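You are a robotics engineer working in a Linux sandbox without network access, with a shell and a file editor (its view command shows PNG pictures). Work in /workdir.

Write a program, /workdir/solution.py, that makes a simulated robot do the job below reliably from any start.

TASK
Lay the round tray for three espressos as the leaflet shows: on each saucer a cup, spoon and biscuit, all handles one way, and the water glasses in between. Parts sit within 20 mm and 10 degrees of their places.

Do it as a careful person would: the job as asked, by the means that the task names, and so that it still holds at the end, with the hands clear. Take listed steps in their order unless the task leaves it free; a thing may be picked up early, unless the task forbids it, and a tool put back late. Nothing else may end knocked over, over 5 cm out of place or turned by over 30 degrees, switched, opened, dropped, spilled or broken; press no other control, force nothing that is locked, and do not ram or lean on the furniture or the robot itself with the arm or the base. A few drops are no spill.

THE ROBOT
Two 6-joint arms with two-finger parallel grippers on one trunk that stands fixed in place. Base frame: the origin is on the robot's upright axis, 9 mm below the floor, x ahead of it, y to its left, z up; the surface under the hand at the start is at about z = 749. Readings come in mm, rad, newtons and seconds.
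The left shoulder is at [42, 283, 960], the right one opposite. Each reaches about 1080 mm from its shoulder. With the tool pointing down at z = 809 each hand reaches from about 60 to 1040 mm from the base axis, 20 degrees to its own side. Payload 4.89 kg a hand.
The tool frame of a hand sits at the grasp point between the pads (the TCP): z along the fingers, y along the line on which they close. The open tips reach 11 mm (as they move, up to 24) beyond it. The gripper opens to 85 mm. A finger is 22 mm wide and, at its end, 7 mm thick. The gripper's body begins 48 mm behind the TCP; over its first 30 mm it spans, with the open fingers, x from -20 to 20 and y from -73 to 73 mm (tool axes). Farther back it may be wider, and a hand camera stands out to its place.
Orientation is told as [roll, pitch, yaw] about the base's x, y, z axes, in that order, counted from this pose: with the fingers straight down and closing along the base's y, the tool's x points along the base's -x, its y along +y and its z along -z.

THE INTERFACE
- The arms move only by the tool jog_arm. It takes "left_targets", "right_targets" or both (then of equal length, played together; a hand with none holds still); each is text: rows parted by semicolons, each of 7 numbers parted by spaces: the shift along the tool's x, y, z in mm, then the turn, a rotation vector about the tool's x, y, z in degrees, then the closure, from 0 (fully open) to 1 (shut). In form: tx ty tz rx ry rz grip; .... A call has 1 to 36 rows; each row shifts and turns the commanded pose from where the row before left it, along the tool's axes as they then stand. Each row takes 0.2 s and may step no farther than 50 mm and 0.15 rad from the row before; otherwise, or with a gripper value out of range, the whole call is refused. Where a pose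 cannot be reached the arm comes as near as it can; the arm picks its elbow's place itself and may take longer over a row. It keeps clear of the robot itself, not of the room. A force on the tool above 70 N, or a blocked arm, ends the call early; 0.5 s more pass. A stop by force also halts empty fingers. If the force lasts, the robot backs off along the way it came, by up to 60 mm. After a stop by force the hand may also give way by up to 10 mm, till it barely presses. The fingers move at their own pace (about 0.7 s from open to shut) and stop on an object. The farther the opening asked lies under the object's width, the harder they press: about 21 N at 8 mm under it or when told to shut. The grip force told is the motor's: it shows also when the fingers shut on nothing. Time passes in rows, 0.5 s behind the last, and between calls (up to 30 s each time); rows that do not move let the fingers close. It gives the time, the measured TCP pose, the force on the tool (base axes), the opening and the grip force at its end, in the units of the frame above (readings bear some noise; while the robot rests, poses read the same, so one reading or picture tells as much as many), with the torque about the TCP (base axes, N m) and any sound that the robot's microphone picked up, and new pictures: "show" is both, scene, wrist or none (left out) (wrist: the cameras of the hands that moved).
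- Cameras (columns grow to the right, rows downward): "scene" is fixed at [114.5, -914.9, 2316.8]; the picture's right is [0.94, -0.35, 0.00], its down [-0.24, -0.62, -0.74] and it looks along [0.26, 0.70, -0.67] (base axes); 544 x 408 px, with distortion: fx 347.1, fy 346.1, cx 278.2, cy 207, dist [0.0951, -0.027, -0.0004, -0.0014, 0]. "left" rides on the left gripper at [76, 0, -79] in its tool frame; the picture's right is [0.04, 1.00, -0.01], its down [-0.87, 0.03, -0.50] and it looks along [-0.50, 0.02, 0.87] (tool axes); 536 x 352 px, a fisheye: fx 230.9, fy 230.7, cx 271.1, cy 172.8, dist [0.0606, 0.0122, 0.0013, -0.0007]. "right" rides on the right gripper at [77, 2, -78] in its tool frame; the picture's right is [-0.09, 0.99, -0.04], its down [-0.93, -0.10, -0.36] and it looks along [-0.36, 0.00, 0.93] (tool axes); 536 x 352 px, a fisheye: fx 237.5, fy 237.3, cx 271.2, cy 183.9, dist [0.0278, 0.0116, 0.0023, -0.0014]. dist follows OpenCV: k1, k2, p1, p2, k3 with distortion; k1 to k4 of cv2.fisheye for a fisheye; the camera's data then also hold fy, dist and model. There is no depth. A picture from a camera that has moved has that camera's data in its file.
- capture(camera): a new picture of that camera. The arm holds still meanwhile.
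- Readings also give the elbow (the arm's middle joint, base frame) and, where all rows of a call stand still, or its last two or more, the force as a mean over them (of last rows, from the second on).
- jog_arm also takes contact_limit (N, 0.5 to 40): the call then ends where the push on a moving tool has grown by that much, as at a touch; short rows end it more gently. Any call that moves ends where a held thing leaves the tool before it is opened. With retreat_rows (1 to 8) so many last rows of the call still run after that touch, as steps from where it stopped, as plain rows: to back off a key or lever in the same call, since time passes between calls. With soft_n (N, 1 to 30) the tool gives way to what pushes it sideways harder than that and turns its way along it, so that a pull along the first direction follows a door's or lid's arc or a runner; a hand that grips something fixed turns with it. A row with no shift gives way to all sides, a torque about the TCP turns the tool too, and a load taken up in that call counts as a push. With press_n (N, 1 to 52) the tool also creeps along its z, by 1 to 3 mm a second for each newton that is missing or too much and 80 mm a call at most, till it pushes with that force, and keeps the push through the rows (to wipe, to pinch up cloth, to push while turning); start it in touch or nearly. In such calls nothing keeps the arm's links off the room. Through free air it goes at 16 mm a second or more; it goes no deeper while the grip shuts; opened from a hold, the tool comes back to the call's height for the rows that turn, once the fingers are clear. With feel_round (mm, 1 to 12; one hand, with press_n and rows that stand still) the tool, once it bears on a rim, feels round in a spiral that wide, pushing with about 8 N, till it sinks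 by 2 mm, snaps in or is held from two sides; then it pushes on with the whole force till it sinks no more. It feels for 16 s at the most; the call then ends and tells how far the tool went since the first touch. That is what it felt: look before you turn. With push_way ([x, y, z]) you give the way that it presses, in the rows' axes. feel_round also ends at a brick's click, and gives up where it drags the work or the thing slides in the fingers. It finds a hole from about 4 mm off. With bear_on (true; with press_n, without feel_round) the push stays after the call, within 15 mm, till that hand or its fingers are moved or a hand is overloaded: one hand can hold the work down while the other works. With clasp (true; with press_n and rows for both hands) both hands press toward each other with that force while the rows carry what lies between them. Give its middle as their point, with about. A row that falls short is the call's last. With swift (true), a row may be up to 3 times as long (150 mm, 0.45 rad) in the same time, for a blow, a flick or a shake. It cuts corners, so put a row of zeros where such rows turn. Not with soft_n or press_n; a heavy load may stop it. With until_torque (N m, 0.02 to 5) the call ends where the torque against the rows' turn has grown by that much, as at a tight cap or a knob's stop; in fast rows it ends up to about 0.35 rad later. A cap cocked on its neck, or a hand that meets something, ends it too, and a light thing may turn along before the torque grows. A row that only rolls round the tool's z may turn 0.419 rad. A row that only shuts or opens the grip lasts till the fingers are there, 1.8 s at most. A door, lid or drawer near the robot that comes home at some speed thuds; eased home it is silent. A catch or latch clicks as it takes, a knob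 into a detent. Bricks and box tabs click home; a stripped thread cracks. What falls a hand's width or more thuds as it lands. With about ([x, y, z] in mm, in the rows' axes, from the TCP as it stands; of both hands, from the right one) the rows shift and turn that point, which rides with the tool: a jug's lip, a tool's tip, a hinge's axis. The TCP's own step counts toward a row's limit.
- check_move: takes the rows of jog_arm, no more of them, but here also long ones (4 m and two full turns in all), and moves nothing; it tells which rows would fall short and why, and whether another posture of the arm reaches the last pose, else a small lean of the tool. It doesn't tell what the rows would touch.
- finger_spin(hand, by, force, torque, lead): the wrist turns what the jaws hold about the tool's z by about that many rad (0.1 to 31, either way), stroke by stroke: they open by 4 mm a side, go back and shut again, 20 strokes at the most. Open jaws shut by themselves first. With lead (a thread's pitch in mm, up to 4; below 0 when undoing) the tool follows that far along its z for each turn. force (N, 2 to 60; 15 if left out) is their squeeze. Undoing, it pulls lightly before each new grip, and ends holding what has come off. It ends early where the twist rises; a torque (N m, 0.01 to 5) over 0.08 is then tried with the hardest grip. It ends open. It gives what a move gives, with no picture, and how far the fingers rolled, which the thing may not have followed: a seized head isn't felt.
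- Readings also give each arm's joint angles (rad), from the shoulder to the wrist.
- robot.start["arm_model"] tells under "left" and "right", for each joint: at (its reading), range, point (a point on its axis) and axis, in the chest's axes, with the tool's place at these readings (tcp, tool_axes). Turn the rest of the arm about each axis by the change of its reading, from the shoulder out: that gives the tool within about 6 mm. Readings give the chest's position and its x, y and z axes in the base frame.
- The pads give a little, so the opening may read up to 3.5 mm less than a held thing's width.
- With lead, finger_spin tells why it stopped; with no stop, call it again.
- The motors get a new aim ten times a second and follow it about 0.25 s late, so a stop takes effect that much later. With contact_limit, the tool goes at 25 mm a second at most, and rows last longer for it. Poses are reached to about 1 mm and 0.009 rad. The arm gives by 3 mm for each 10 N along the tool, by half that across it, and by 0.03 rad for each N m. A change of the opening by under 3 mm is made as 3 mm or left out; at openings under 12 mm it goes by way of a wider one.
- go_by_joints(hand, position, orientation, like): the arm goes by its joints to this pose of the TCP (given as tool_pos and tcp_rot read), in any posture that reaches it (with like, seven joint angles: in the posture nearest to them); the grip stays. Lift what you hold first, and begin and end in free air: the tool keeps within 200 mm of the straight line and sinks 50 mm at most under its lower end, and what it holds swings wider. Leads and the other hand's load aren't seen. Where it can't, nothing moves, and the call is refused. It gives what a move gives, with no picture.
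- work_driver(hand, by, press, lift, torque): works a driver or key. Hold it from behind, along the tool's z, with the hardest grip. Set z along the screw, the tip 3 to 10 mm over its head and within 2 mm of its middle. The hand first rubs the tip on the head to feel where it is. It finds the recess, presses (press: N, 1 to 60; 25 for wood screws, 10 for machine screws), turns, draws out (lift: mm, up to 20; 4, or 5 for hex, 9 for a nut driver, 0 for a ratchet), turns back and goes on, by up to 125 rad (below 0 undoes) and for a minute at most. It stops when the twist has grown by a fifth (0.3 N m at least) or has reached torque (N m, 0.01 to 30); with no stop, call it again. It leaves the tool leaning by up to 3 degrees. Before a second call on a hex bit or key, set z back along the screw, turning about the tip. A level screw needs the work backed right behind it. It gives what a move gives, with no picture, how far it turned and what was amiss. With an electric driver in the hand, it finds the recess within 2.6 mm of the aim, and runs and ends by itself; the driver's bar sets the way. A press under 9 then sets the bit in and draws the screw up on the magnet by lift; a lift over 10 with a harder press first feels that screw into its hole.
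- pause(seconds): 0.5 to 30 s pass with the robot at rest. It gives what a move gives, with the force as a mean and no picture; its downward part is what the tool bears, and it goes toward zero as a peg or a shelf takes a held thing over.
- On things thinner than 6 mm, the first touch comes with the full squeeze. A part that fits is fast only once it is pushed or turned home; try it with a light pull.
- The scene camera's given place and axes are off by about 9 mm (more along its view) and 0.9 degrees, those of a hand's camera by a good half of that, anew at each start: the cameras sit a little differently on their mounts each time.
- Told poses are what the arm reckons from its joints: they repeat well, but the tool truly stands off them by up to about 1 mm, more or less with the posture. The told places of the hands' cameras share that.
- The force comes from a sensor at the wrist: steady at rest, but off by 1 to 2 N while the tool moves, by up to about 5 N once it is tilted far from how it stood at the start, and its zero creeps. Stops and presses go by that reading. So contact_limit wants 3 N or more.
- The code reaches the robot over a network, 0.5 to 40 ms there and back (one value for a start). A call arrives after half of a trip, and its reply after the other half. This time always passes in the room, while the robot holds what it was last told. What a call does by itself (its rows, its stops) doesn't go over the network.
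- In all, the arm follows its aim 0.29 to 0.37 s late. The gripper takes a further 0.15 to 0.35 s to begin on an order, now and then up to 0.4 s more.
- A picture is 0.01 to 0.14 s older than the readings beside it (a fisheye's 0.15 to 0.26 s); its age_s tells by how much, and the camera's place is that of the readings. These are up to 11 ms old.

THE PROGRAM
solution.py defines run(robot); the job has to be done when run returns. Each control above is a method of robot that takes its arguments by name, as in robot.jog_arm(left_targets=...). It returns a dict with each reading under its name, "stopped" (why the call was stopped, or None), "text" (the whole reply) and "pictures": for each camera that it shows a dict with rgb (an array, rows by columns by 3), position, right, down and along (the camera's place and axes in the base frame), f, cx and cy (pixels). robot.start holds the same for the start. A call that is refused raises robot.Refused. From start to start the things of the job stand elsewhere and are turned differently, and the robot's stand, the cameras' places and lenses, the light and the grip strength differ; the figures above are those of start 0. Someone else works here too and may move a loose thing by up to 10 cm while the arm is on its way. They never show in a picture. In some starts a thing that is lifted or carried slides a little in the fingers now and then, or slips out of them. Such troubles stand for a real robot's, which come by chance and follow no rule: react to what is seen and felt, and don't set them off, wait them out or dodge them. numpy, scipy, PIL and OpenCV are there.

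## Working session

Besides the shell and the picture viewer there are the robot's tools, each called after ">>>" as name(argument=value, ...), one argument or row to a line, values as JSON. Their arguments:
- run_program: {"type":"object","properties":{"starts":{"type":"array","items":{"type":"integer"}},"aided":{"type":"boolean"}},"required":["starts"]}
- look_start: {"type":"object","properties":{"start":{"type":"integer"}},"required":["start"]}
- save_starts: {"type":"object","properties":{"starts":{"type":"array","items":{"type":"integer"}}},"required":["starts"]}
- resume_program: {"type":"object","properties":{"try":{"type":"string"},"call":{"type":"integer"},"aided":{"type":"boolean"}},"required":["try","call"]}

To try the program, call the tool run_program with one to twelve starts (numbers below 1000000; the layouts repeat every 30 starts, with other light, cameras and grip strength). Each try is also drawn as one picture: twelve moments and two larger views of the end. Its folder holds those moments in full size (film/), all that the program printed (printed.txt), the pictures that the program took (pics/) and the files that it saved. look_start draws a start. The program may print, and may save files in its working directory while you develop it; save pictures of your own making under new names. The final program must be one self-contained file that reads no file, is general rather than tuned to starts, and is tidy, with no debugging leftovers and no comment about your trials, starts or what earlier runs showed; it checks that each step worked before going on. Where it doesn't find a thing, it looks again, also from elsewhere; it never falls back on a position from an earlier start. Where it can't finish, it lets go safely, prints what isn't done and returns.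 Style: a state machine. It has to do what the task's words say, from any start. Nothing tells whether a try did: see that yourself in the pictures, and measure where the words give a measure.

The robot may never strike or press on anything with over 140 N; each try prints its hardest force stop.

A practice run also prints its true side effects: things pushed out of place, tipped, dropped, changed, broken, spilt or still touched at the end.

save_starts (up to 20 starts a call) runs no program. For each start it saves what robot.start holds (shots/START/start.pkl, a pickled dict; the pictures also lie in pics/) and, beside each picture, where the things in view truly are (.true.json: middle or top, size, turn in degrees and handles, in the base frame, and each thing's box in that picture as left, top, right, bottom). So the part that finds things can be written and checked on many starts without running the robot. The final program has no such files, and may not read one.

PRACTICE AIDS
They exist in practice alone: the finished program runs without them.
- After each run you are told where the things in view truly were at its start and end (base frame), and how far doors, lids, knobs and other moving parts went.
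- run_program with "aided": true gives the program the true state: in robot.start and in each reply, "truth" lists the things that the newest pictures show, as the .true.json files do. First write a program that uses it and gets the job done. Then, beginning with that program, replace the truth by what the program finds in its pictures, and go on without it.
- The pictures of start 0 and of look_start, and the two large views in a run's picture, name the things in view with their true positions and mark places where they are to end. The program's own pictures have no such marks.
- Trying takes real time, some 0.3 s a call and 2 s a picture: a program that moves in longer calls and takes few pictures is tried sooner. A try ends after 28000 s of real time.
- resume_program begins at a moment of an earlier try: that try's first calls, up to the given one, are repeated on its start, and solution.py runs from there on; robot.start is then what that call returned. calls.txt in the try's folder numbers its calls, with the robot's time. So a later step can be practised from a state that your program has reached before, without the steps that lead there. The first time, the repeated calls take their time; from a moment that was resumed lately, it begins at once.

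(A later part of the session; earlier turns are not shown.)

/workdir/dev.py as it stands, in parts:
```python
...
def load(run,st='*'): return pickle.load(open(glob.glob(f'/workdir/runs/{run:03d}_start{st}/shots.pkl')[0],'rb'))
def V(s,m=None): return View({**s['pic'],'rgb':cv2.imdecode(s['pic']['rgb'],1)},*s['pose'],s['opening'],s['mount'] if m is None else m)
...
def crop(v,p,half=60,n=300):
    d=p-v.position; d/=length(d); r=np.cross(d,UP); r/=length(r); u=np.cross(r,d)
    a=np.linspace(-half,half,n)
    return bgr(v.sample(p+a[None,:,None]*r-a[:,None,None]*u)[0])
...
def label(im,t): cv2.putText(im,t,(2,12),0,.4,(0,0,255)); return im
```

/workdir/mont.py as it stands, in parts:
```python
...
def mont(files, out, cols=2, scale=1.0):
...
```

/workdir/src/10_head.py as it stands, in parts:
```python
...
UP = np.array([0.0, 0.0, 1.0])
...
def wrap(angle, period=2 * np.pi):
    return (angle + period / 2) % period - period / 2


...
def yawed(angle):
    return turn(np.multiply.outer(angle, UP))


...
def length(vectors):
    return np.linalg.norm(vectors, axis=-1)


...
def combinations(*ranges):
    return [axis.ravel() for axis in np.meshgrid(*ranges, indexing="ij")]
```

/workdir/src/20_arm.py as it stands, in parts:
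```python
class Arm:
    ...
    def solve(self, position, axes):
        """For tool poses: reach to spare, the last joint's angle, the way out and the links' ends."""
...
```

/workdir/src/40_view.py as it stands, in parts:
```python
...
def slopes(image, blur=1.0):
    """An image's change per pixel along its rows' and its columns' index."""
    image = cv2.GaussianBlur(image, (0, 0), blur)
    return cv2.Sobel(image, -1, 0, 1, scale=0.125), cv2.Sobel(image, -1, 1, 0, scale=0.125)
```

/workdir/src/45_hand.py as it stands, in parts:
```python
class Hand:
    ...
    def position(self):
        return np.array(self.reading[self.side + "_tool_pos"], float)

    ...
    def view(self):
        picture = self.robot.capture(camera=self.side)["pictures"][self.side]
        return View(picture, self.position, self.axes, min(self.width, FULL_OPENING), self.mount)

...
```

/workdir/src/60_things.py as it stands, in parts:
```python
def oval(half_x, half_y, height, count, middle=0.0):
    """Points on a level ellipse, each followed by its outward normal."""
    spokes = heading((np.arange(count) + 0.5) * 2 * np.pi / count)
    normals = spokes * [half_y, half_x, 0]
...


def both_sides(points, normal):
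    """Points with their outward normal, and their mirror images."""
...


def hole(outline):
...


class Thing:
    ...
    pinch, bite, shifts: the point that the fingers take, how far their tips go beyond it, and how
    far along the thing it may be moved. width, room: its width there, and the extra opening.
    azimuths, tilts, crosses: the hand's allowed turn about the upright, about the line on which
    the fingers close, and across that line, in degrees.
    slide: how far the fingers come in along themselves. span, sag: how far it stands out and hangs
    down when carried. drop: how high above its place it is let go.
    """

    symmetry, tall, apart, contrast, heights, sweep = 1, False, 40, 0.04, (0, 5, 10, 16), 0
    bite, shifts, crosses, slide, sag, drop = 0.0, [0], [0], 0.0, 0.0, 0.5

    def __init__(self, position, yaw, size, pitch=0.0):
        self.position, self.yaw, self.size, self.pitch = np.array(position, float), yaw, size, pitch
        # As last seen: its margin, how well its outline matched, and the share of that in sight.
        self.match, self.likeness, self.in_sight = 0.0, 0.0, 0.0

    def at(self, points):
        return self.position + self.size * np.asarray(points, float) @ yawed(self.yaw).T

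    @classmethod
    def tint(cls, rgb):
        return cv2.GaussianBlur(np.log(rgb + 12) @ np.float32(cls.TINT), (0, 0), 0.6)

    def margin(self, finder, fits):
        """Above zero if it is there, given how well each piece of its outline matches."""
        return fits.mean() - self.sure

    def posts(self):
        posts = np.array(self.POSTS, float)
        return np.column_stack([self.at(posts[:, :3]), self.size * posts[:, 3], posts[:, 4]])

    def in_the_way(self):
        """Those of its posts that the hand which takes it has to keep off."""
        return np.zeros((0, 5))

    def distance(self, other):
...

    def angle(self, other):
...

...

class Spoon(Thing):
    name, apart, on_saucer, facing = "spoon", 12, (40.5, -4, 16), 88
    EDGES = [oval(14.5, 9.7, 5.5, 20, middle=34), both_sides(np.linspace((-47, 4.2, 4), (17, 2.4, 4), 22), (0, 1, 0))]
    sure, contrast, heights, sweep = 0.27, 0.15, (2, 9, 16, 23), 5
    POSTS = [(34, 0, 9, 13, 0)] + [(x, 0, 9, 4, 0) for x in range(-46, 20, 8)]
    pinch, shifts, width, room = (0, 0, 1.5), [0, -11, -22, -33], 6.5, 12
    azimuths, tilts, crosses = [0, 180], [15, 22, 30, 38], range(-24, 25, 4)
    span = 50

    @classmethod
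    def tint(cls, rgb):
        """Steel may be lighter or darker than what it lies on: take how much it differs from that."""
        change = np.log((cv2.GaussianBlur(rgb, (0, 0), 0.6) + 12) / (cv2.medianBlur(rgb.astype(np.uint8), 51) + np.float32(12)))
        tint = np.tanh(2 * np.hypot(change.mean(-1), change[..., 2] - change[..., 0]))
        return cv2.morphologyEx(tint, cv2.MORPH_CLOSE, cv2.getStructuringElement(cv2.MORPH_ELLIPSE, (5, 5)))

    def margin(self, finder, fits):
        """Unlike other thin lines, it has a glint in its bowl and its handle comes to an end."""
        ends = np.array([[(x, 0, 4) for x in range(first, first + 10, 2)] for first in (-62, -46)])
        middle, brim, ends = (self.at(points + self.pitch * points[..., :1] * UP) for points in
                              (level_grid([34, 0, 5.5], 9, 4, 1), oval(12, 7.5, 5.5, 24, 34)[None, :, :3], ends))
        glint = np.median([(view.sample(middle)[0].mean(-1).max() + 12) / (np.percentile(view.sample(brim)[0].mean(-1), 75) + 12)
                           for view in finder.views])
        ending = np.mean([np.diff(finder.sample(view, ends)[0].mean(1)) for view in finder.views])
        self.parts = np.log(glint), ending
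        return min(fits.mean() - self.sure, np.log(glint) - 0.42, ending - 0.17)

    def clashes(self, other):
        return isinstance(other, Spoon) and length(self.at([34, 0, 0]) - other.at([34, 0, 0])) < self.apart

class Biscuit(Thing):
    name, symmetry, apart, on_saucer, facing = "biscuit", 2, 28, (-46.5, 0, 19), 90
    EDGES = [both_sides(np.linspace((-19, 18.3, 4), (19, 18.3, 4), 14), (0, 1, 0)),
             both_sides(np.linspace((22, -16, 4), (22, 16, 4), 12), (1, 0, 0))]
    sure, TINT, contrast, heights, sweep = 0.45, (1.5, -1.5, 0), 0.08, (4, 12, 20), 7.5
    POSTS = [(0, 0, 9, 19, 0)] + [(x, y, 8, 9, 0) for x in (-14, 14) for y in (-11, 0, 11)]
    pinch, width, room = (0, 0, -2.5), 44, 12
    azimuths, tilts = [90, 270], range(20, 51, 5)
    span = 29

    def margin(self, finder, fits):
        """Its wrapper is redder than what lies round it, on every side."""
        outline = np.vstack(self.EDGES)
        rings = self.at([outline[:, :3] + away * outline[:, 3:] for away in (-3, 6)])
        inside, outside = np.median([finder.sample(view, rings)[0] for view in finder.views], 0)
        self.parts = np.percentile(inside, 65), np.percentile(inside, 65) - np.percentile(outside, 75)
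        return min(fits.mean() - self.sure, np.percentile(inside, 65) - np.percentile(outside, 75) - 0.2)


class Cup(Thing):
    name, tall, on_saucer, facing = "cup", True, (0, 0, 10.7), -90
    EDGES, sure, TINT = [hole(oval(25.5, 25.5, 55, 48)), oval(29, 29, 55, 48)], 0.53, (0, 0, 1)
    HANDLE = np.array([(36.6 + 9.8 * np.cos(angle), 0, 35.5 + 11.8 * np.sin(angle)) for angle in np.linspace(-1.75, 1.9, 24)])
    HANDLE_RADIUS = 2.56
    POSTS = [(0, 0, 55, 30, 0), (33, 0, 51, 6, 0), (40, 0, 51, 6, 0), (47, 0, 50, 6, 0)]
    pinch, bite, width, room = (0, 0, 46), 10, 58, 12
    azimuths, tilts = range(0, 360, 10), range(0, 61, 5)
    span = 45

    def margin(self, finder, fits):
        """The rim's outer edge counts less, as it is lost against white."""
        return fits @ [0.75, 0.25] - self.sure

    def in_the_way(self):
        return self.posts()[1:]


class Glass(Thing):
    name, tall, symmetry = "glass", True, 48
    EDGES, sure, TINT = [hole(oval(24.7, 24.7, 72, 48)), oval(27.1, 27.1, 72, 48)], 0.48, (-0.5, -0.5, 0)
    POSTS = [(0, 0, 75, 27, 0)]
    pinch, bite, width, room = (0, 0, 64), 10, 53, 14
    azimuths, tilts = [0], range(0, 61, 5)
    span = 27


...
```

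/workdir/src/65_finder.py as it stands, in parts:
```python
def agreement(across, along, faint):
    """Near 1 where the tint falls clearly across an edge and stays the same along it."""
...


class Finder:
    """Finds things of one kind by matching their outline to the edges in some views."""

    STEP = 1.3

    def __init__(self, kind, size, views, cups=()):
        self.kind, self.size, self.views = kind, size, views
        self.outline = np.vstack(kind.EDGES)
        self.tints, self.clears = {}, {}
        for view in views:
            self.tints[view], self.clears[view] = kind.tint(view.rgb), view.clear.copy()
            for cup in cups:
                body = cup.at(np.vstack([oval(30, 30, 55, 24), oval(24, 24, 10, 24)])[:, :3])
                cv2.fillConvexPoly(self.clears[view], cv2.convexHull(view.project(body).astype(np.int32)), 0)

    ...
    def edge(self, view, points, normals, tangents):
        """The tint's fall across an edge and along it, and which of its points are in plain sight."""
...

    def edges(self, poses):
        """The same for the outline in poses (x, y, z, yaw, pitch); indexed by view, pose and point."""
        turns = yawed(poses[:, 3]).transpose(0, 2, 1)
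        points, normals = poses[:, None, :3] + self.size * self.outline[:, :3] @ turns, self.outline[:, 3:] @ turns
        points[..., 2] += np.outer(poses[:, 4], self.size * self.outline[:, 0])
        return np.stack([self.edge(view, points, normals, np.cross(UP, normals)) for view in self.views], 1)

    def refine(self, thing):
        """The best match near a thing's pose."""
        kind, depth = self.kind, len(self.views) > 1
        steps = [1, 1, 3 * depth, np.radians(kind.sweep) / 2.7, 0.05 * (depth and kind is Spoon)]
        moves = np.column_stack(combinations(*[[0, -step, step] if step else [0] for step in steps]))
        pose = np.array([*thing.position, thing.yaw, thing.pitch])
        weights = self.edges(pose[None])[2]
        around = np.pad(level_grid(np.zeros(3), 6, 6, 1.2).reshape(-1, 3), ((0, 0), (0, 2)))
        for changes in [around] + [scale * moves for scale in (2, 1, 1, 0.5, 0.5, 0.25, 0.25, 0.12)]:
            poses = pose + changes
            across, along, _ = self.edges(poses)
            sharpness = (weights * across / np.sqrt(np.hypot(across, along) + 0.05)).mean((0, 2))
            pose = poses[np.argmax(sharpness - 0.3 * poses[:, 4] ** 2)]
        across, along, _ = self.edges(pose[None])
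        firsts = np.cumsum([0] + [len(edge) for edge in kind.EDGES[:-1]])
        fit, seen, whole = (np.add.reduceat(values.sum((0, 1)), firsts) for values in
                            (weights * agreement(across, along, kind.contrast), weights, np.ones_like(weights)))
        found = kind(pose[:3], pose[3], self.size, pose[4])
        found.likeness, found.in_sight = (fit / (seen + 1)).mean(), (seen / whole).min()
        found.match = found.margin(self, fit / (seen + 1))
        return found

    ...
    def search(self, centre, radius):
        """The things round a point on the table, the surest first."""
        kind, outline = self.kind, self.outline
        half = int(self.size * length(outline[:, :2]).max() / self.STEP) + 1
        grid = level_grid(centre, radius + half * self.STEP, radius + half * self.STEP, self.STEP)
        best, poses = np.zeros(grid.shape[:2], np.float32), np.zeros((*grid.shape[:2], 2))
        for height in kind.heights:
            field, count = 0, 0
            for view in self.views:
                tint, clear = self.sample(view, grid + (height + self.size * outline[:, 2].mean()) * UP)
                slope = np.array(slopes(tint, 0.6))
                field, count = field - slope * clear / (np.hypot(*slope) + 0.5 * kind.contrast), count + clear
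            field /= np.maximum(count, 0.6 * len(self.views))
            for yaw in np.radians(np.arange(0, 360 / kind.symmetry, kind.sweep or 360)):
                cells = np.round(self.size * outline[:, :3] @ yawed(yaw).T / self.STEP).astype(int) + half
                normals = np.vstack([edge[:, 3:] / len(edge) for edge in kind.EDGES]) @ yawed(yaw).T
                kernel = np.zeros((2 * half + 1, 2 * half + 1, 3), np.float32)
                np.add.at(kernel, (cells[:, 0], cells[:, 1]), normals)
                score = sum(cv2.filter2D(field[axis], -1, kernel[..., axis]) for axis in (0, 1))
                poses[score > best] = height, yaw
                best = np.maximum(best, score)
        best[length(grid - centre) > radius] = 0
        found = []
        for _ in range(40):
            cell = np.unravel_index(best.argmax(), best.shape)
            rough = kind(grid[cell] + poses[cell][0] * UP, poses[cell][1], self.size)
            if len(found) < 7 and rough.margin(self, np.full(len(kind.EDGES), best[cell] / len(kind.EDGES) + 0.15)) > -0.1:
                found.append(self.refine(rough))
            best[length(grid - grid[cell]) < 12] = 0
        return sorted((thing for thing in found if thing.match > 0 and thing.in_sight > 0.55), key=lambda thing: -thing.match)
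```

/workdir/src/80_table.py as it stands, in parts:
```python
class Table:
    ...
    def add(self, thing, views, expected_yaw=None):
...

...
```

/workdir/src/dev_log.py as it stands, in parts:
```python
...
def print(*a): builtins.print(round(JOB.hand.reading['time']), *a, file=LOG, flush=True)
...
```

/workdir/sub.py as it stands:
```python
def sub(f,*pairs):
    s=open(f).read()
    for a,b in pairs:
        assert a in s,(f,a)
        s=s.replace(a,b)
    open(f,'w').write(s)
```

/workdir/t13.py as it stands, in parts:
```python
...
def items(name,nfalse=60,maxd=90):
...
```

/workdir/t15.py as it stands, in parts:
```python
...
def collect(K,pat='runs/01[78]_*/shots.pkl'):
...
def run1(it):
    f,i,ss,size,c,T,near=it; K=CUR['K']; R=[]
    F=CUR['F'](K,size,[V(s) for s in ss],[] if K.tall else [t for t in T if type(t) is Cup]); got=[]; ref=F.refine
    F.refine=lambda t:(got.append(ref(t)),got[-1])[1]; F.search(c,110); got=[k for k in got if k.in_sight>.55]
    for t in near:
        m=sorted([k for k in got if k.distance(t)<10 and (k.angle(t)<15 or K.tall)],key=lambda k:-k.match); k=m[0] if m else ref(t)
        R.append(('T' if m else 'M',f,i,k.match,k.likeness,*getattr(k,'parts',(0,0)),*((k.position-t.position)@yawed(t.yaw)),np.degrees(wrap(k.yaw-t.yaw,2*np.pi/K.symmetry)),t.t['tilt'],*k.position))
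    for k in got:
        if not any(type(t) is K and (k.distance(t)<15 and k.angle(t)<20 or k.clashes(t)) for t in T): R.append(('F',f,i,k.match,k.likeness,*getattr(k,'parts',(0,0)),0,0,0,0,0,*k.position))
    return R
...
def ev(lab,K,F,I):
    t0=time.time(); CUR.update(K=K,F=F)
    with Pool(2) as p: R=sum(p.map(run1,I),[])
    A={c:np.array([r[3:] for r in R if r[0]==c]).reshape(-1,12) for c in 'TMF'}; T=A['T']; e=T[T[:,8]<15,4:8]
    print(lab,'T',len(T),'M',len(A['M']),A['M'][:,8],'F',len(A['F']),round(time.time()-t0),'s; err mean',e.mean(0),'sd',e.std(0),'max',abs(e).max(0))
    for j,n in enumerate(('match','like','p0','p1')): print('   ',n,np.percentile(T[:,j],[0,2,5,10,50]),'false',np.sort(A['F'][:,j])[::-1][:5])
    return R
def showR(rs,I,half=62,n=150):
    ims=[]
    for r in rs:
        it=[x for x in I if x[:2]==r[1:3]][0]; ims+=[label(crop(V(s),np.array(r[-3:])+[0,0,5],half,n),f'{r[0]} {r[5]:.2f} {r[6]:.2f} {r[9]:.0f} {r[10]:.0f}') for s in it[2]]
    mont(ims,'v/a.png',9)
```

View /workdir/v/a.png

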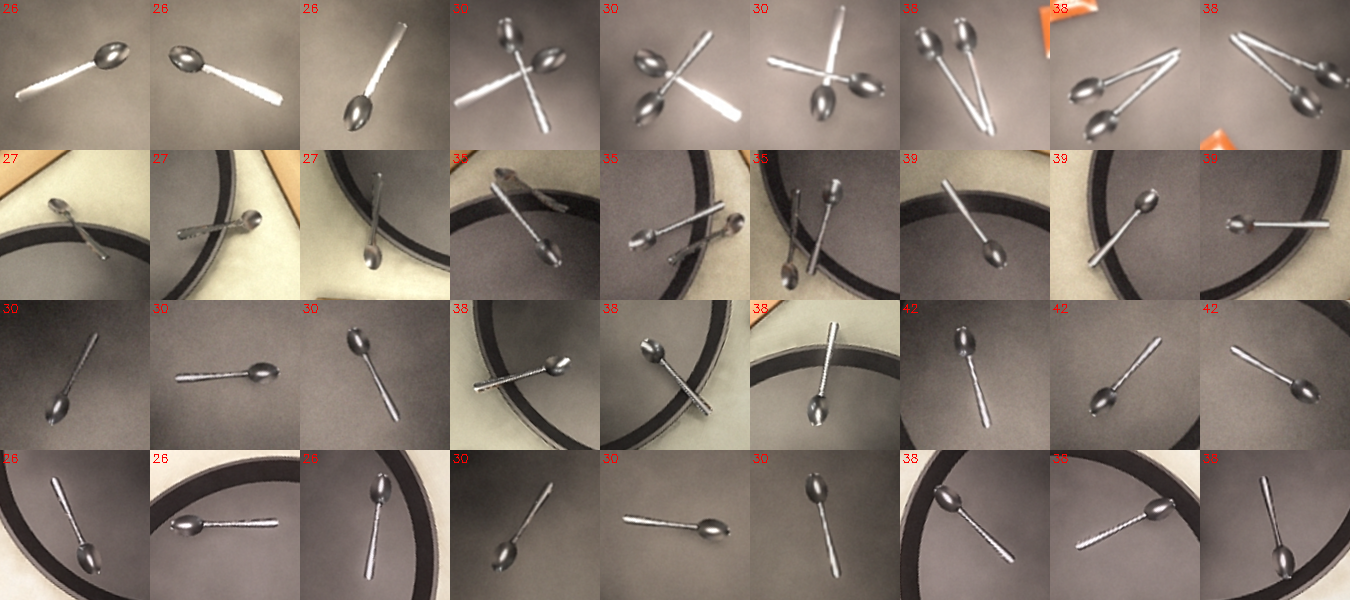

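```bash
cd /workdir && cp -r src src_019 && python - <<'EOF'
from sub import sub
import re
s=open('src/60_things.py').read()
a=s.index('class Spoon(Thing):'); b=s.index('class Biscuit(Thing):')
s=s[:a]+'''class Spoon(Thing):
    name, apart, on_saucer, facing = "spoon", 12, (40.5, -4, 16), 90
    BOWL = oval(14.5, 9.7, 5.5, 28, middle=34)
    EDGES = [BOWL[np.abs(BOWL[:, 3]) < 0.6], BOWL[np.abs(BOWL[:, 3]) > 0.6],
             both_sides(np.linspace((-47, 4.2, 4), (17, 2.4, 4), 22), (0, 1, 0))]
    sure, TINT, contrast, heights, sweep = 0.27, (-1, 0, 0), 0.08, (2, 9, 16, 23), 5
    shiny = [2]
    POSTS = [(34, 0, 9, 13, 0)] + [(x, 0, 9, 4, 0) for x in range(-46, 20, 8)]
    pinch, shifts, width, room = (0, 0, 1.5), [0, -11, -22, -33], 6.5, 12
    azimuths, tilts, crosses = [0, 180], [15, 22, 30, 38], range(-24, 25, 4)
    span = 50

    def margin(self, finder, fits):
        self.parts = fits
        return fits.min() - self.sure

    def clashes(self, other):
        return isinstance(other, Spoon) and length(self.at([34, 0, 0]) - other.at([34, 0, 0])) < self.apart


'''+s[b:]
s=s.replace('''    symmetry, tall, apart, contrast, heights, sweep = 1, False, 40, 0.04, (0, 5, 10, 16), 0
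''','''    symmetry, tall, apart, contrast, heights, sweep = 1, False, 40, 0.04, (0, 5, 10, 16), 0
    shiny = []
''')
open('src/60_things.py','w').write(s)
sub('src/65_finder.py',
('''        self.outline = np.vstack(kind.EDGES)
''','''        self.outline = np.vstack(kind.EDGES)
        self.pieces = np.concatenate([np.full(len(edge), index) for index, edge in enumerate(kind.EDGES)])
        self.shiny = np.isin(self.pieces, kind.shiny)
'''),
('''        return np.stack([self.edge(view, points, normals, np.cross(UP, normals)) for view in self.views], 1)
''','''        across, along, clear = np.stack([self.edge(view, points, normals, np.cross(UP, normals)) for view in self.views], 1)
        return np.where(self.shiny, np.abs(across) - np.abs(along), across), along, clear
'''),
('''        firsts = np.cumsum([0] + [len(edge) for edge in kind.EDGES[:-1]])
        fit, seen, whole = (np.add.reduceat(values.sum((0, 1)), firsts) for values in
''','''        fit, seen, whole = (np.bincount(self.pieces, values.sum((0, 1))) for values in
'''),
('''                slope = np.array(slopes(tint, 0.6))
                field, count = field - slope * clear / (np.hypot(*slope) + 0.5 * kind.contrast), count + clear
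''','''                fall = -np.array(slopes(tint, 0.6))
                field, count = field + clear * directions(*fall / (np.hypot(*fall) + 0.5 * kind.contrast)), count + clear
'''),
('''                normals = np.vstack([edge[:, 3:] / len(edge) for edge in kind.EDGES]) @ yawed(yaw).T
                kernel = np.zeros((2 * half + 1, 2 * half + 1, 3), np.float32)
                np.add.at(kernel, (cells[:, 0], cells[:, 1]), normals)
                score = sum(cv2.filter2D(field[axis], -1, kernel[..., axis]) for axis in (0, 1))
''','''                kernel = np.zeros((2 * half + 1, 2 * half + 1, 4), np.float32)
                np.add.at(kernel, (cells[:, 0], cells[:, 1]), (shares * directions(*yawed(yaw)[:2] @ outline[:, 3:].T)).T)
                score = sum(cv2.filter2D(field[part], -1, kernel[..., part]) for part in range(4) if shares[part].any())
'''),
('''        for height in kind.heights:
''','''        shares = np.array([~self.shiny, ~self.shiny, self.shiny, self.shiny]) / np.bincount(self.pieces)[self.pieces]
        for height in kind.heights:
'''),
('''

class Finder:''','''

def directions(x, y):
    """A direction, followed by one at twice its angle, which is the same for its opposite."""
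    return np.array([x, y, x * x - y * y, 2 * x * y])


class Finder:'''))
EOF
cat > t21.py <<'EOF'
from t15 import *
import t15
def run2(it):
    f,i,ss,size,c,T,near=it; K=Spoon; R=[]
    F=Finder(K,size,[V(s) for s in ss],[t for t in T if type(t) is Cup]); got=[]; ref=F.refine
    F.refine=lambda t:(got.append(ref(t)),got[-1])[1]; F.search(c,130); got=[k for k in got if k.in_sight>.55]
    for t in near:
        m=sorted([k for k in got if k.distance(t)<10 and k.angle(t)<15],key=lambda k:-k.match); k=m[0] if m else ref(t)
        R.append(('T' if m else 'M',f,i,k.likeness,*k.parts,*((k.position-t.position)@yawed(t.yaw)),np.degrees(wrap(k.yaw-t.yaw)),t.t['tilt'],*k.position))
    for k in got:
        if not any(type(t) is K and (k.distance(t)<15 and k.angle(t)<20 or k.clashes(t)) for t in T): R.append(('F',f,i,k.likeness,*k.parts,0,0,0,0,0,*k.position))
    return R
def ev2(lab,I):
    t0=time.time()
    with Pool(2) as p: R=sum(p.map(run2,I),[])
    A={c:np.array([r[3:] for r in R if r[0]==c]).reshape(-1,12) for c in 'TMF'}; T=A['T']; F=A['F']; e=T[T[:,8]<17,4:8]
    print(lab,'T',len(T),'M',len(A['M']),A['M'][:,8],'F',len(F),round(time.time()-t0),'s; err mean',e.mean(0),'sd',e.std(0),'max',abs(e).max(0))
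    for n,g in dict(like=lambda a:a[:,0],flank=lambda a:a[:,1],ends=lambda a:a[:,2],handle=lambda a:a[:,3],min=lambda a:a[:,1:4].min(1),geo=lambda a:a[:,1:4].clip(0).prod(1)**(1/3)).items():
        print('   ',n,np.percentile(g(T),[0,2,5,10,50]),'false',np.sort(g(F))[::-1][[0,1,2,4,9]])
    return R
if __name__=='__main__':
    I=collect(Spoon); R=ev2('base',I); pickle.dump(R,open('v/R.pkl','wb'))
EOF
python t21.py
```

```text
base T 75 M 12 [  6.   6.   0.  42.  17.  17. 175.   0.   0.  18.  23.   0.] F 324 181 s; err mean [-0.56  0.08 -0.48  0.29] sd [1.01 1.13 2.92 1.69] max [ 3.37  2.77 13.17 11.09]
    like [0.35 0.37 0.41 0.46 0.56] false [0.46 0.45 0.45 0.44 0.43]
    flank [0.36 0.39 0.42 0.45 0.62] false [0.62 0.61 0.6  0.58 0.56]
    ends [0.13 0.23 0.26 0.3  0.51] false [0.57 0.54 0.53 0.49 0.45]
    handle [0.38 0.41 0.43 0.46 0.56] false [0.73 0.71 0.7  0.69 0.66]
    min [0.13 0.23 0.26 0.3  0.48] false [0.4  0.38 0.37 0.35 0.32]
    geo [0.35 0.36 0.38 0.43 0.56] false [0.44 0.43 0.42 0.41 0.4 ]
```

```bash
cd /workdir && cat > t22.py <<'EOF'
from t21 import *
def show(rs,I,half=62,n=150):
    ims=[]
    for r in rs:
        it=[x for x in I if x[:2]==r[1:3]][0]; ims+=[label(crop(V(s),np.array(r[-3:])+[0,0,5],half,n),f'{r[0]} {r[4]:.2f} {r[5]:.2f} {r[6]:.2f} {r[10]:.0f}') for s in it[2][:1]]
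    mont(ims,'v/a.png',9)
if __name__=='__main__':
    I=collect(Spoon); R=pickle.load(open('v/R.pkl','rb'))
    show([r for r in R if r[0]=='M'][:12]+sorted([r for r in R if r[0]=='T'],key=lambda r:min(r[4:7]))[:12]+sorted([r for r in R if r[0]=='F'],key=lambda r:-min(r[4:7]))[:12],I)
EOF
python t22.py
```

```text
(no output)
```

View /workdir/v/a.png

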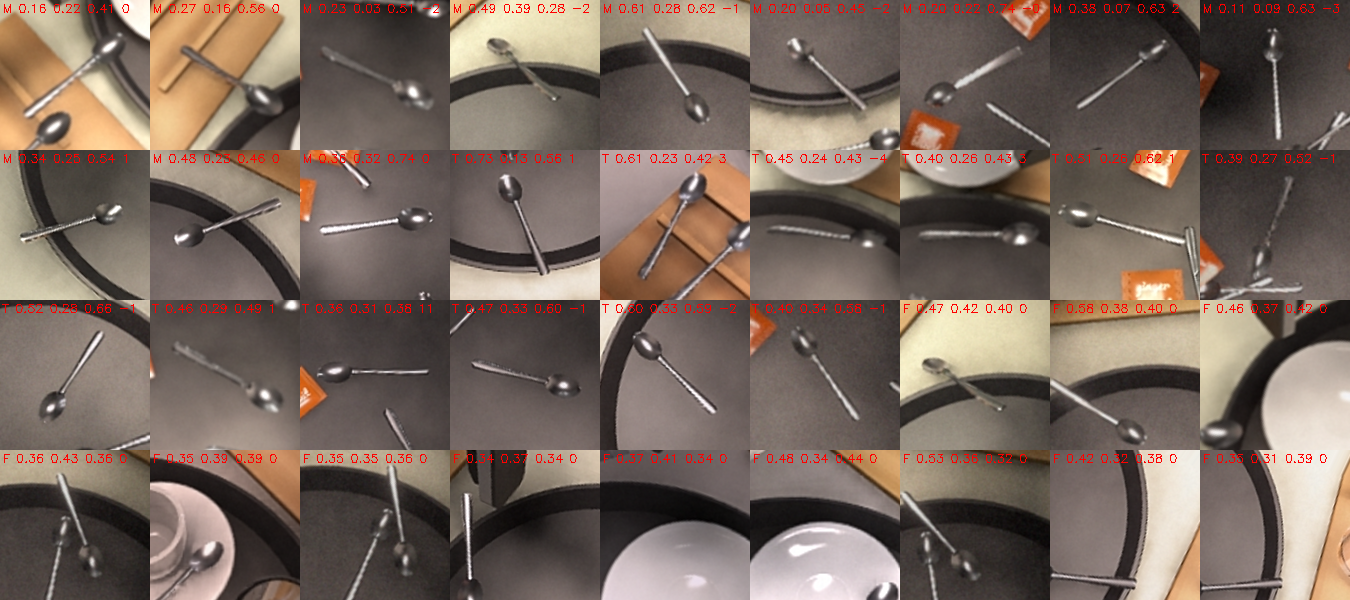

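```bash
cd /workdir && cat > t23.py <<'EOF'
from t22 import *
from scipy.optimize import minimize
line=lambda a,b,n,nm=(0,1,0): both_sides(np.linspace(a,b,n),nm)
B=oval(14.5,9.7,5.5,28,34)
P=dict(bowl=(B,0),bowlf=(B,1),bowlendsf=(B[abs(B[:,3])>.6],1),glint=(hole(oval(7,3,4,16,34)),0),glint2=(hole(oval(9,4.5,4,16,34)),0),handle=(line((-47,4.2,4),(17,2.4,4),22),1),
 handle_in=(line((-47,2,4),(17,1.2,4),22),1),
 handles=(line((-47,4.2,4),(17,2.4,4),22),0),core=(hole(line((-47,2,4),(17,1.2,4),22)),0),
 cap=(np.array([(-50,y,4,-1,0,0) for y in(-2,0,2)],float),1),past=(line((-68,4.5,4),(-56,4.5,4),5),1),ahead=(np.vstack([line((54,y,4),(64,y,4),3) for y in (3,9.7)]),1),
 beside=(line((-40,10,4),(10,10,4),10),1),besides=(line((-10,9.7,4),(14,9.7,4),8),0))
class X(Spoon):
    EDGES=[p[0] for p in P.values()]; shiny=[i for i,p in enumerate(P.values()) if p[1]]
def feats(F,k):
    a,l,w=F.edges(np.array([[*k.position,k.yaw,k.pitch]]))
    return np.bincount(F.pieces,(w*agreement(a,l,Spoon.contrast)).sum((0,1)))/(np.bincount(F.pieces,w.sum((0,1)))+1)
def run3(it):
    f,i,ss,size,c,T,near=it; K=Spoon; R=[]; vs=[V(s) for s in ss]; cups=[t for t in T if type(t) is Cup]
    F=Finder(K,size,vs,cups); G=Finder(X,size,vs,cups); got=[]; ref=F.refine
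    F.refine=lambda t:(got.append(ref(t)),got[-1])[1]; F.search(c,130); got=[k for k in got if k.in_sight>.55]
    for t in near:
        k=ref(t)
        if t.t['tilt']<30: R.append((1,f,i,feats(G,k),k.position))
    for k in got:
        if not any(type(t) is K and (k.distance(t)<15 and k.angle(t)<20 or k.clashes(t)) for t in T): R.append((0,f,i,feats(G,k),k.position))
    return R
def fit(R,names):
    idx=[list(P).index(n) for n in names]; A=np.array([r[3] for r in R])[:,idx]; y=np.array([r[0] for r in R])*2-1
    w=minimize(lambda w:np.logaddexp(0,-y*(A@w[1:]+w[0])).sum()+.004*(w[1:]**2).sum(),np.zeros(len(idx)+1)).x
    w=w/w[1:].clip(0).sum(); s=A@w[1:]
    print(' '.join(f'{n} {x:.2f}' for n,x in zip(names,w[1:])),'| thr',round(-w[0],2),'T',np.percentile(s[y>0],[0,2,5,50]),'F',np.sort(s[y<0])[::-1][[0,1,2,9]])
if __name__=='__main__':
    I=collect(Spoon)
    with Pool(2) as p: R=sum(p.map(run3,I),[])
    pickle.dump(R,open('v/F.pkl','wb'))
    for j,n in enumerate(P):
        print(n,np.percentile([r[3][j] for r in R if r[0]],[0,5,50,95]),np.percentile([r[3][j] for r in R if not r[0]],[5,50,95,100]))
    fit(R,list(P))
EOF
python t23.py
```

```text
bowl [0.1  0.22 0.55 0.72] [0.22 0.36 0.42 0.5 ]
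bowlf [0.02 0.22 0.48 0.65] [0.08 0.23 0.3  0.36]
bowlendsf [-0.1   0.03  0.32  0.57] [-0.07  0.05  0.23  0.37]
glint [0.07 0.31 0.54 0.72] [-0.18 -0.02  0.09  0.35]
glint2 [0.08 0.2  0.39 0.55] [-0.24 -0.06  0.08  0.18]
handle [0.36 0.43 0.56 0.68] [0.21 0.41 0.6  0.72]
handle_in [0.2  0.29 0.45 0.61] [0.15 0.36 0.49 0.74]
handles [-0.52 -0.27  0.13  0.66] [-0.25 -0.01  0.55  0.74]
core [-0.41 -0.2   0.29  0.61] [-0.39  0.01  0.19  0.29]
cap [-0.3  -0.01  0.17  0.39] [-0.23 -0.1   0.09  0.45]
past [-0.16 -0.11 -0.    0.09] [-0.05  0.11  0.36  0.54]
ahead [-0.21 -0.08 -0.01  0.07] [-0.03  0.13  0.28  0.48]
beside [-0.09 -0.04  0.03  0.1 ] [-0.01  0.08  0.29  0.54]
besides [-0.06 -0.03  0.09  0.2 ] [-0.07  0.09  0.31  0.51]
bowl 0.02 bowlf 0.10 bowlendsf 0.09 glint 0.18 glint2 0.18 handle 0.09 handle_in 0.12 handles 0.04 core 0.12 cap 0.06 past -0.05 ahead -0.06 beside -0.03 besides 0.01 | thr 0.23 T [0.26 0.28 0.3  0.39] F [0.16 0.16 0.15 0.14]
```

```bash
cd /workdir && cat > t24.py <<'EOF'
from t23 import *
R=pickle.load(open('v/F.pkl','rb'))
for n in ['bowl glint handle','bowlf glint handle','bowl glint2 handle','bowlf glint2 handle','bowlf glint handle past','bowlf glint handle beside','bowl glint handle past beside','bowlf glint handle core','bowlf glint handle cap']: fit(R,n.split())
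EOF
python t24.py
```

```text
bowl 0.16 glint 0.62 handle 0.23 | thr 0.34 T [0.22 0.36 0.39 0.54] F [0.36 0.35 0.32 0.21]
bowlf 0.31 glint 0.51 handle 0.18 | thr 0.31 T [0.24 0.33 0.37 0.51] F [0.31 0.31 0.28 0.2 ]
bowl 0.16 glint2 0.62 handle 0.21 | thr 0.28 T [0.22 0.28 0.35 0.44] F [0.3  0.24 0.21 0.19]
bowlf 0.37 glint2 0.46 handle 0.17 | thr 0.27 T [0.25 0.3  0.34 0.43] F [0.27 0.23 0.22 0.19]
bowlf 0.27 glint 0.42 handle 0.31 past -0.26 | thr 0.32 T [0.29 0.35 0.39 0.52] F [0.34 0.29 0.27 0.22]
bowlf 0.28 glint 0.44 handle 0.28 beside -0.35 | thr 0.31 T [0.27 0.35 0.38 0.51] F [0.3  0.28 0.26 0.2 ]
bowl 0.11 glint 0.45 handle 0.43 past -0.24 beside -0.36 | thr 0.34 T [0.31 0.38 0.41 0.53] F [0.37 0.29 0.27 0.23]
bowlf 0.19 glint 0.43 handle 0.18 core 0.20 | thr 0.26 T [0.28 0.3  0.33 0.46] F [0.2  0.19 0.18 0.17]
bowlf 0.23 glint 0.40 handle 0.21 cap 0.16 | thr 0.27 T [0.22 0.29 0.34 0.47] F [0.26 0.26 0.25 0.17]
```

```bash
cd /workdir && python - <<'EOF'
from sub import sub
s=open('src/60_things.py').read()
a=s.index('    BOWL = oval'); b=s.index('    POSTS = [(34, 0, 9')
s=s[:a]+'''    # The bowl and the handle, then the glint on each.
    EDGES = [oval(14.5, 9.7, 5.5, 28, middle=34), both_sides(np.linspace((-47, 4.2, 4), (17, 2.4, 4), 22), (0, 1, 0)),
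             hole(oval(8, 3.6, 4, 12, middle=34)), hole(both_sides(np.linspace((-47, 2, 4), (17, 1.2, 4), 10), (0, 1, 0)))]
    SHARES, SHINY = (0.25, 0.2, 0.37, 0.18), (0, 1)
    sure, TINT, contrast, heights, sweep = 0.26, (-0.6, -0.4, 0), 0.08, (2, 9, 16, 23), 5
'''+s[b:]
open('src/60_things.py','w').write(s)
sub('src/60_things.py',('''    def margin(self, finder, fits):
        self.parts = fits
        return fits.min() - self.sure

''',''),
('''    shiny = []
''','''    SHARES, SHINY = (1,), ()
'''),
('''    @classmethod
    def tint(cls, rgb):
        return cv2.GaussianBlur(np.log(rgb + 12) @ np.float32(cls.TINT), (0, 0), 0.6)

    def margin(self, finder, fits):
        """Above zero if it is there, given how well each piece of its outline matches."""
        return fits.mean() - self.sure
''','''    def margin(self, finder, likeness):
        """Above zero if it is there, given how well its outline matches."""
        return likeness - self.sure
'''),
('''    def margin(self, finder, fits):
        """Its wrapper''','''    def margin(self, finder, likeness):
        """Its wrapper'''),
('''        self.parts = np.percentile(inside, 65), np.percentile(inside, 65) - np.percentile(outside, 75)
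        return min(fits.mean() - self.sure,''','''        return min(likeness - self.sure,'''),
('''    sure, TINT, contrast, heights, sweep = 0.45, (1.5''','''    SHARES, sure, TINT, contrast, heights, sweep = (0.5, 0.5), 0.45, (1.5'''),
('''    EDGES, sure, TINT = [hole(oval(25.5, 25.5, 55, 48)), oval(29, 29, 55, 48)], 0.53,''','''    EDGES, SHARES, sure, TINT = [hole(oval(25.5, 25.5, 55, 48)), oval(29, 29, 55, 48)], (0.75, 0.25), 0.53,'''),
('''    def margin(self, finder, fits):
        """The rim's outer edge counts less, as it is lost against white."""
        return fits @ [0.75, 0.25] - self.sure

''',''),
('''    EDGES, sure, TINT = [hole(oval(24.7, 24.7, 72, 48)), oval(27.1, 27.1, 72, 48)], 0.48,''','''    EDGES, SHARES, sure, TINT = [hole(oval(24.7, 24.7, 72, 48)), oval(27.1, 27.1, 72, 48)], (0.5, 0.5), 0.48,'''))
sub('src/65_finder.py',
('''        self.shiny = np.isin(self.pieces, kind.shiny)
''','''        self.shiny = np.isin(self.pieces, kind.SHINY)
'''),
('''            self.tints[view], self.clears[view] = kind.tint(view.rgb), view.clear.copy()
''','''            self.tints[view] = cv2.GaussianBlur(np.log(view.rgb + 12) @ np.float32(kind.TINT), (0, 0), 0.6)
            self.clears[view] = view.clear.copy()
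'''),
('''        found.likeness, found.in_sight = (fit / (seen + 1)).mean(), (seen / whole).min()
        found.match = found.margin(self, fit / (seen + 1))
''','''        found.likeness, found.in_sight = fit / (seen + 1) @ kind.SHARES, (seen / whole).min()
        found.match = found.margin(self, found.likeness)
'''),
('''self.shiny, self.shiny]) / np.bincount(self.pieces)[self.pieces]''','''self.shiny, self.shiny]) * (kind.SHARES / np.bincount(self.pieces))[self.pieces]'''),
('''np.full(len(kind.EDGES), best[cell] / len(kind.EDGES) + 0.15)''','''best[cell] + 0.15'''))
sub('t15.py',("F.search(c,110)","F.search(c,130)"),("for j,n in enumerate(('match','like','p0','p1'))","for j,n in enumerate(('match','like'))"),("T[:,8]<15","T[:,8]<17"),("f'{r[0]} {r[5]:.2f} {r[6]:.2f} {r[9]:.0f} {r[10]:.0f}'","f'{r[0]} {r[4]:.2f} {r[9]:.0f} {r[10]:.0f}'"))
EOF
cat > t21.py <<'EOF'
from t15 import *
I=collect(Spoon); R=ev('all',Spoon,Finder,I); pickle.dump(R,open('v/R.pkl','wb'))
print([(r[1:3],round(r[4],2)) for r in R if r[0]=='M'])
EOF
python t21.py
```

```text
all T 85 M 2 [56. 42.] F 239 187 s; err mean [-0.    0.18  0.23  0.26] sd [0.91 1.34 2.35 1.71] max [2.46 4.77 9.33 6.52]
    match [0.06 0.11 0.14 0.16 0.28] false [0.24 0.24 0.23 0.23 0.22]
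    like [0.32 0.37 0.4  0.42 0.54] false [0.5  0.5  0.49 0.49 0.48]
[(('018_start127', 90), np.float64(0.39)), (('018_start135', 27), np.float64(0.17))]
```

```bash
cd /workdir && cat > t22.py <<'EOF'
from t15 import *
I=collect(Spoon); R=pickle.load(open('v/R.pkl','rb'))
F=sorted([r for r in R if r[0]=='F'],key=lambda r:-r[4]); far=[]
for r in F:
    it=[x for x in I if x[:2]==r[1:3]][0]; d=min([length(t.position[:2]-r[-3:-1]) for t in it[5] if type(t) is Spoon]+[999])
    far.append((round(r[4],2),round(d)))
print([(float(a),b) for a,b in far[:20]]); print([(float(a),b) for a,b in far if b>85][:10])
EOF
python t22.py
```

```text
[(0.5, 6), (0.5, 6), (0.49, 1), (0.49, 2), (0.48, 7), (0.46, 8), (0.44, 26), (0.43, 5), (0.42, 52), (0.42, 8), (0.42, 24), (0.42, 6), (0.42, 8), (0.41, 19), (0.41, 23), (0.41, 20), (0.41, 20), (0.41, 27), (0.4, 10), (0.4, 29)]
[(0.4, 115), (0.4, 131), (0.4, 117), (0.37, 121), (0.37, 112), (0.36, 137), (0.36, 117), (0.36, 98), (0.35, 114), (0.35, 117)]
```

```bash
cd /workdir && cat >> t22.py <<'EOF'
sel=[r for r,(a,b) in zip(F,far) if b>85][:18]+F[:18:2]; ims=[]
for r in sel:
    it=[x for x in I if x[:2]==r[1:3]][0]; ims.append(label(crop(V(it[2][0]),np.array(r[-3:])+[0,0,5],62,150),f'{r[4]:.2f}'))
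mont(ims,'v/a.png',9)
EOF
python t22.py >/dev/null
```

```text
(no output)
```

View /workdir/v/a.png

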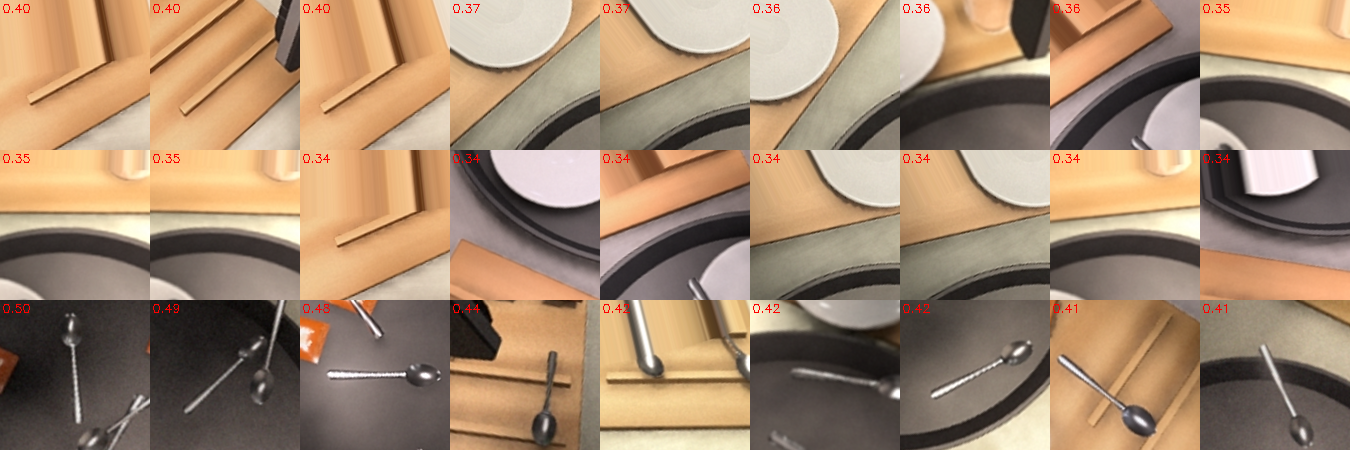

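```bash
cd /workdir && python - <<'EOF'
from sub import sub
sub('t23.py',("shiny=[i","SHINY=[i"),
("P=dict(","G=hole(oval(8,3.6,4,24,34))\nP=dict(glint3=(G,0),glintends=(G[abs(G[:,3])>.5],0),bowlends=(B[abs(B[:,3])>.5],0),bowlcf=(B[(abs(B[:,3])>.35)&(abs(B[:,3])<.9)],1),"),
("    for t in near:\n        k=ref(t)","    F2=Finder(Y,size,vs,cups); r2=F2.refine; F2.refine=lambda t:(got.append(ref(Spoon(t.position,t.yaw,size))),got[-1])[1]; F2.search(c,130); got=[k for k in got if k.in_sight>.55]\n    for t in near:\n        k=ref(t)"),
("def feats(","class Y(Spoon):\n    SHARES,SHINY=(.45,.3,.25,0),(1,)\ndef feats("),
("    for j,n in enumerate(P):\n        print(n,np.percentile([r[3][j] for r in R if r[0]],[0,5,50,95]),np.percentile([r[3][j] for r in R if not r[0]],[5,50,95,100]))","    for j,n in enumerate(P):\n        print(n,np.percentile([r[3][j] for r in R if r[0]],[0,5,50]),np.percentile([r[3][j] for r in R if not r[0]],[50,95,100]))"))
EOF
python t23.py; cat > t24.py <<'EOF'
from t23 import *
import itertools
R=pickle.load(open('v/F.pkl','rb')); AA=np.array([r[3] for r in R]); y=np.array([r[0] for r in R])*2-1; N=list(P)
def loss(idx):
    A=np.c_[np.ones(len(y)),AA[:,idx]]; w=np.zeros(A.shape[1]); L=np.diag([0]+[.008]*len(idx))
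    for _ in range(15):
        p=1/(1+np.exp(y*(A@w))); w-=np.linalg.solve((A.T*(p*(1-p)))@A+L,-A.T@(y*p)+L@w)
    return np.logaddexp(0,-y*(A@w)).sum()+w@L@w/2
for k in (3,4,5):
    for l,c in sorted((loss(list(c)),c) for c in itertools.combinations(range(len(N)),k) if N.index('handle') in c)[:3]: print(round(l,1),end=' '); fit(R,[N[i] for i in c])
EOF
python t24.py
```

```text
[(0.5, 6), (0.5, 6), (0.49, 1), (0.49, 2), (0.48, 7), (0.46, 8), (0.44, 26), (0.43, 5), (0.42, 52), (0.42, 8), (0.42, 24), (0.42, 6), (0.42, 8), (0.41, 19), (0.41, 23), (0.41, 20), (0.41, 20), (0.41, 27), (0.4, 10), (0.4, 29)]
[(0.4, 115), (0.4, 131), (0.4, 117), (0.37, 121), (0.37, 112), (0.36, 137), (0.36, 117), (0.36, 98), (0.35, 114), (0.35, 117)]
glint3 [0.19 0.33 0.57] [0.29 0.52 0.64]
glintends [0.11 0.15 0.41] [0.17 0.47 0.6 ]
bowlends [-0.39 -0.15  0.45] [0.05 0.31 0.43]
bowlcf [0.09 0.23 0.45] [0.12 0.3  0.54]
bowl [-0.15  0.07  0.49] [0.13 0.36 0.48]
bowlf [0.11 0.3  0.48] [0.16 0.29 0.52]
bowlendsf [0.08 0.16 0.34] [0.   0.23 0.46]
glint [0.14 0.33 0.65] [0.29 0.56 0.66]
glint2 [0.19 0.23 0.4 ] [0.21 0.45 0.62]
handle [0.35 0.41 0.53] [0.43 0.61 0.65]
handle_in [0.31 0.39 0.63] [0.39 0.63 0.74]
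handles [-0.62 -0.29  0.35] [-0.21  0.33  0.57]
core [0.16 0.27 0.67] [0.23 0.61 0.79]
cap [-0.27  0.03  0.21] [-0.11  0.15  0.62]
past [-0.16 -0.1  -0.01] [0.11 0.45 0.72]
ahead [-0.16 -0.09 -0.03] [0.15 0.42 0.55]
beside [-0.09 -0.06  0.03] [0.1  0.39 0.52]
besides [-0.06 -0.02  0.1 ] [0.1  0.41 0.55]
glint3 0.04 glintends -0.06 bowlends -0.04 bowlcf 0.09 bowl 0.04 bowlf 0.10 bowlendsf 0.10 glint 0.10 glint2 0.09 handle 0.03 handle_in 0.11 handles 0.10 core 0.11 cap 0.01 past -0.08 ahead -0.04 beside -0.09 besides 0.08 | thr 0.25 T [0.26 0.29 0.31 0.4 ] F [0.21 0.21 0.2  0.2 ]
[(0.5, 6), (0.5, 6), (0.49, 1), (0.49, 2), (0.48, 7), (0.46, 8), (0.44, 26), (0.43, 5), (0.42, 52), (0.42, 8), (0.42, 24), (0.42, 6), (0.42, 8), (0.41, 19), (0.41, 23), (0.41, 20), (0.41, 20), (0.41, 27), (0.4, 10), (0.4, 29)]
[(0.4, 115), (0.4, 131), (0.4, 117), (0.37, 121), (0.37, 112), (0.36, 137), (0.36, 117), (0.36, 98), (0.35, 114), (0.35, 117)]
16.6 bowlcf 0.62 handle -0.03 core 0.38 | thr 0.35 T [0.28 0.33 0.36 0.51] F [0.35 0.35 0.34 0.31]
16.7 bowlf 0.63 handle 0.01 core 0.35 | thr 0.37 T [0.3  0.33 0.39 0.53] F [0.35 0.34 0.34 0.31]
17.8 bowlcf 0.50 glint 0.30 handle 0.20 | thr 0.38 T [0.31 0.34 0.4  0.52] F [0.37 0.36 0.35 0.33]
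10.4 bowlf 0.46 handle 0.07 handles 0.13 core 0.33 | thr 0.32 T [0.24 0.34 0.35 0.51] F [0.29 0.28 0.28 0.26]
11.1 bowlcf 0.46 handle 0.08 handles 0.13 core 0.33 | thr 0.32 T [0.23 0.34 0.36 0.51] F [0.3  0.29 0.29 0.26]
11.5 bowlf 0.53 glint 0.23 handle 0.01 core 0.23 | thr 0.39 T [0.34 0.38 0.42 0.55] F [0.37 0.36 0.35 0.33]
7.5 bowlf 0.33 glint2 0.20 handle 0.04 handles 0.14 core 0.29 | thr 0.3 T [0.27 0.32 0.37 0.47] F [0.26 0.26 0.25 0.24]
7.7 bowlcf 0.33 glint2 0.21 handle 0.05 handles 0.15 core 0.26 | thr 0.29 T [0.25 0.31 0.36 0.47] F [0.26 0.25 0.25 0.23]
8.1 bowlf 0.41 glint 0.18 handle 0.08 handles 0.11 core 0.22 | thr 0.33 T [0.29 0.35 0.37 0.52] F [0.31 0.3  0.29 0.27]
```

```bash
cd /workdir && sed -i 's/from t22 import/from t15 import/' t23.py && cat > t24.py <<'EOF'
from t23 import *
import itertools
I=collect(Spoon); TT={x[:2]:x[5] for x in I}
R=[r for r in pickle.load(open('v/F.pkl','rb')) if r[0] or min([length((t.position-r[4])[:2]) for t in TT[r[1:3]] if type(t) is Spoon]+[99])>32]
A=np.array([r[3] for r in R]); y=np.array([r[0] for r in R])>0; N=list(P); print(y.sum(),(~y).sum())
for k in (2,3,4):
  for lab,g in dict(geo=lambda a:a.clip(.02).prod(1)**(1/a.shape[1]),mean=lambda a:a.mean(1)).items():
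    out=[]
    for c in itertools.combinations(range(len(N)),k):
        s=g(A[:,c]); t=np.percentile(s[y],[0,2,5,50]); f=np.sort(s[~y])[::-1][[0,1,2,9]]
        out.append(((t[:3].mean()-f[:3].mean())/abs(t[3]),[N[i] for i in c],t,f))
    for o in sorted(out,key=lambda o:-o[0])[:3]: print(lab,round(o[0],2),*o[1:])
EOF
python t24.py
```

```text
80 325
geo -0.02 ['bowlcf', 'core'] [0.23 0.27 0.37 0.52] [0.32 0.3  0.29 0.27]
geo -0.05 ['bowlf', 'core'] [0.26 0.28 0.38 0.54] [0.35 0.33 0.32 0.3 ]
geo -0.12 ['bowlf', 'handle_in'] [0.27 0.31 0.42 0.53] [0.4  0.39 0.39 0.36]
mean 0.05 ['bowlcf', 'core'] [0.33 0.37 0.39 0.56] [0.35 0.34 0.32 0.3 ]
mean 0.01 ['bowlf', 'core'] [0.29 0.38 0.42 0.57] [0.36 0.36 0.35 0.32]
mean -0.08 ['bowlendsf', 'core'] [0.26 0.33 0.36 0.5 ] [0.4  0.35 0.32 0.27]
geo 0.06 ['bowlcf', 'glint', 'core'] [0.33 0.35 0.38 0.56] [0.33 0.32 0.31 0.28]
geo 0.05 ['glint3', 'bowlcf', 'core'] [0.31 0.35 0.39 0.53] [0.33 0.33 0.31 0.29]
geo 0.05 ['bowlf', 'glint', 'core'] [0.34 0.35 0.39 0.57] [0.34 0.33 0.33 0.31]
mean 0.12 ['bowlcf', 'glint', 'core'] [0.4  0.42 0.43 0.58] [0.36 0.34 0.34 0.32]
mean 0.11 ['bowlf', 'glint', 'core'] [0.41 0.42 0.44 0.59] [0.37 0.35 0.35 0.34]
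mean 0.11 ['glint3', 'bowlcf', 'core'] [0.4  0.41 0.42 0.55] [0.37 0.35 0.35 0.33]
geo 0.07 ['bowlcf', 'glint', 'handle_in', 'core'] [0.38 0.38 0.39 0.58] [0.34 0.34 0.34 0.31]
geo 0.06 ['bowlcf', 'glint', 'handles', 'core'] [0.16 0.19 0.21 0.47] [0.16 0.16 0.16 0.15]
geo 0.06 ['glint3', 'bowlcf', 'handle_in', 'core'] [0.37 0.37 0.39 0.56] [0.36 0.34 0.34 0.31]
mean 0.12 ['glint', 'handle_in', 'handles', 'core'] [0.32 0.36 0.39 0.51] [0.31 0.29 0.29 0.25]
mean 0.12 ['bowlcf', 'bowlf', 'glint', 'core'] [0.35 0.39 0.43 0.55] [0.35 0.32 0.31 0.29]
mean 0.12 ['bowlcf', 'glint', 'handles', 'core'] [0.24 0.26 0.3  0.5 ] [0.21 0.21 0.21 0.18]
```

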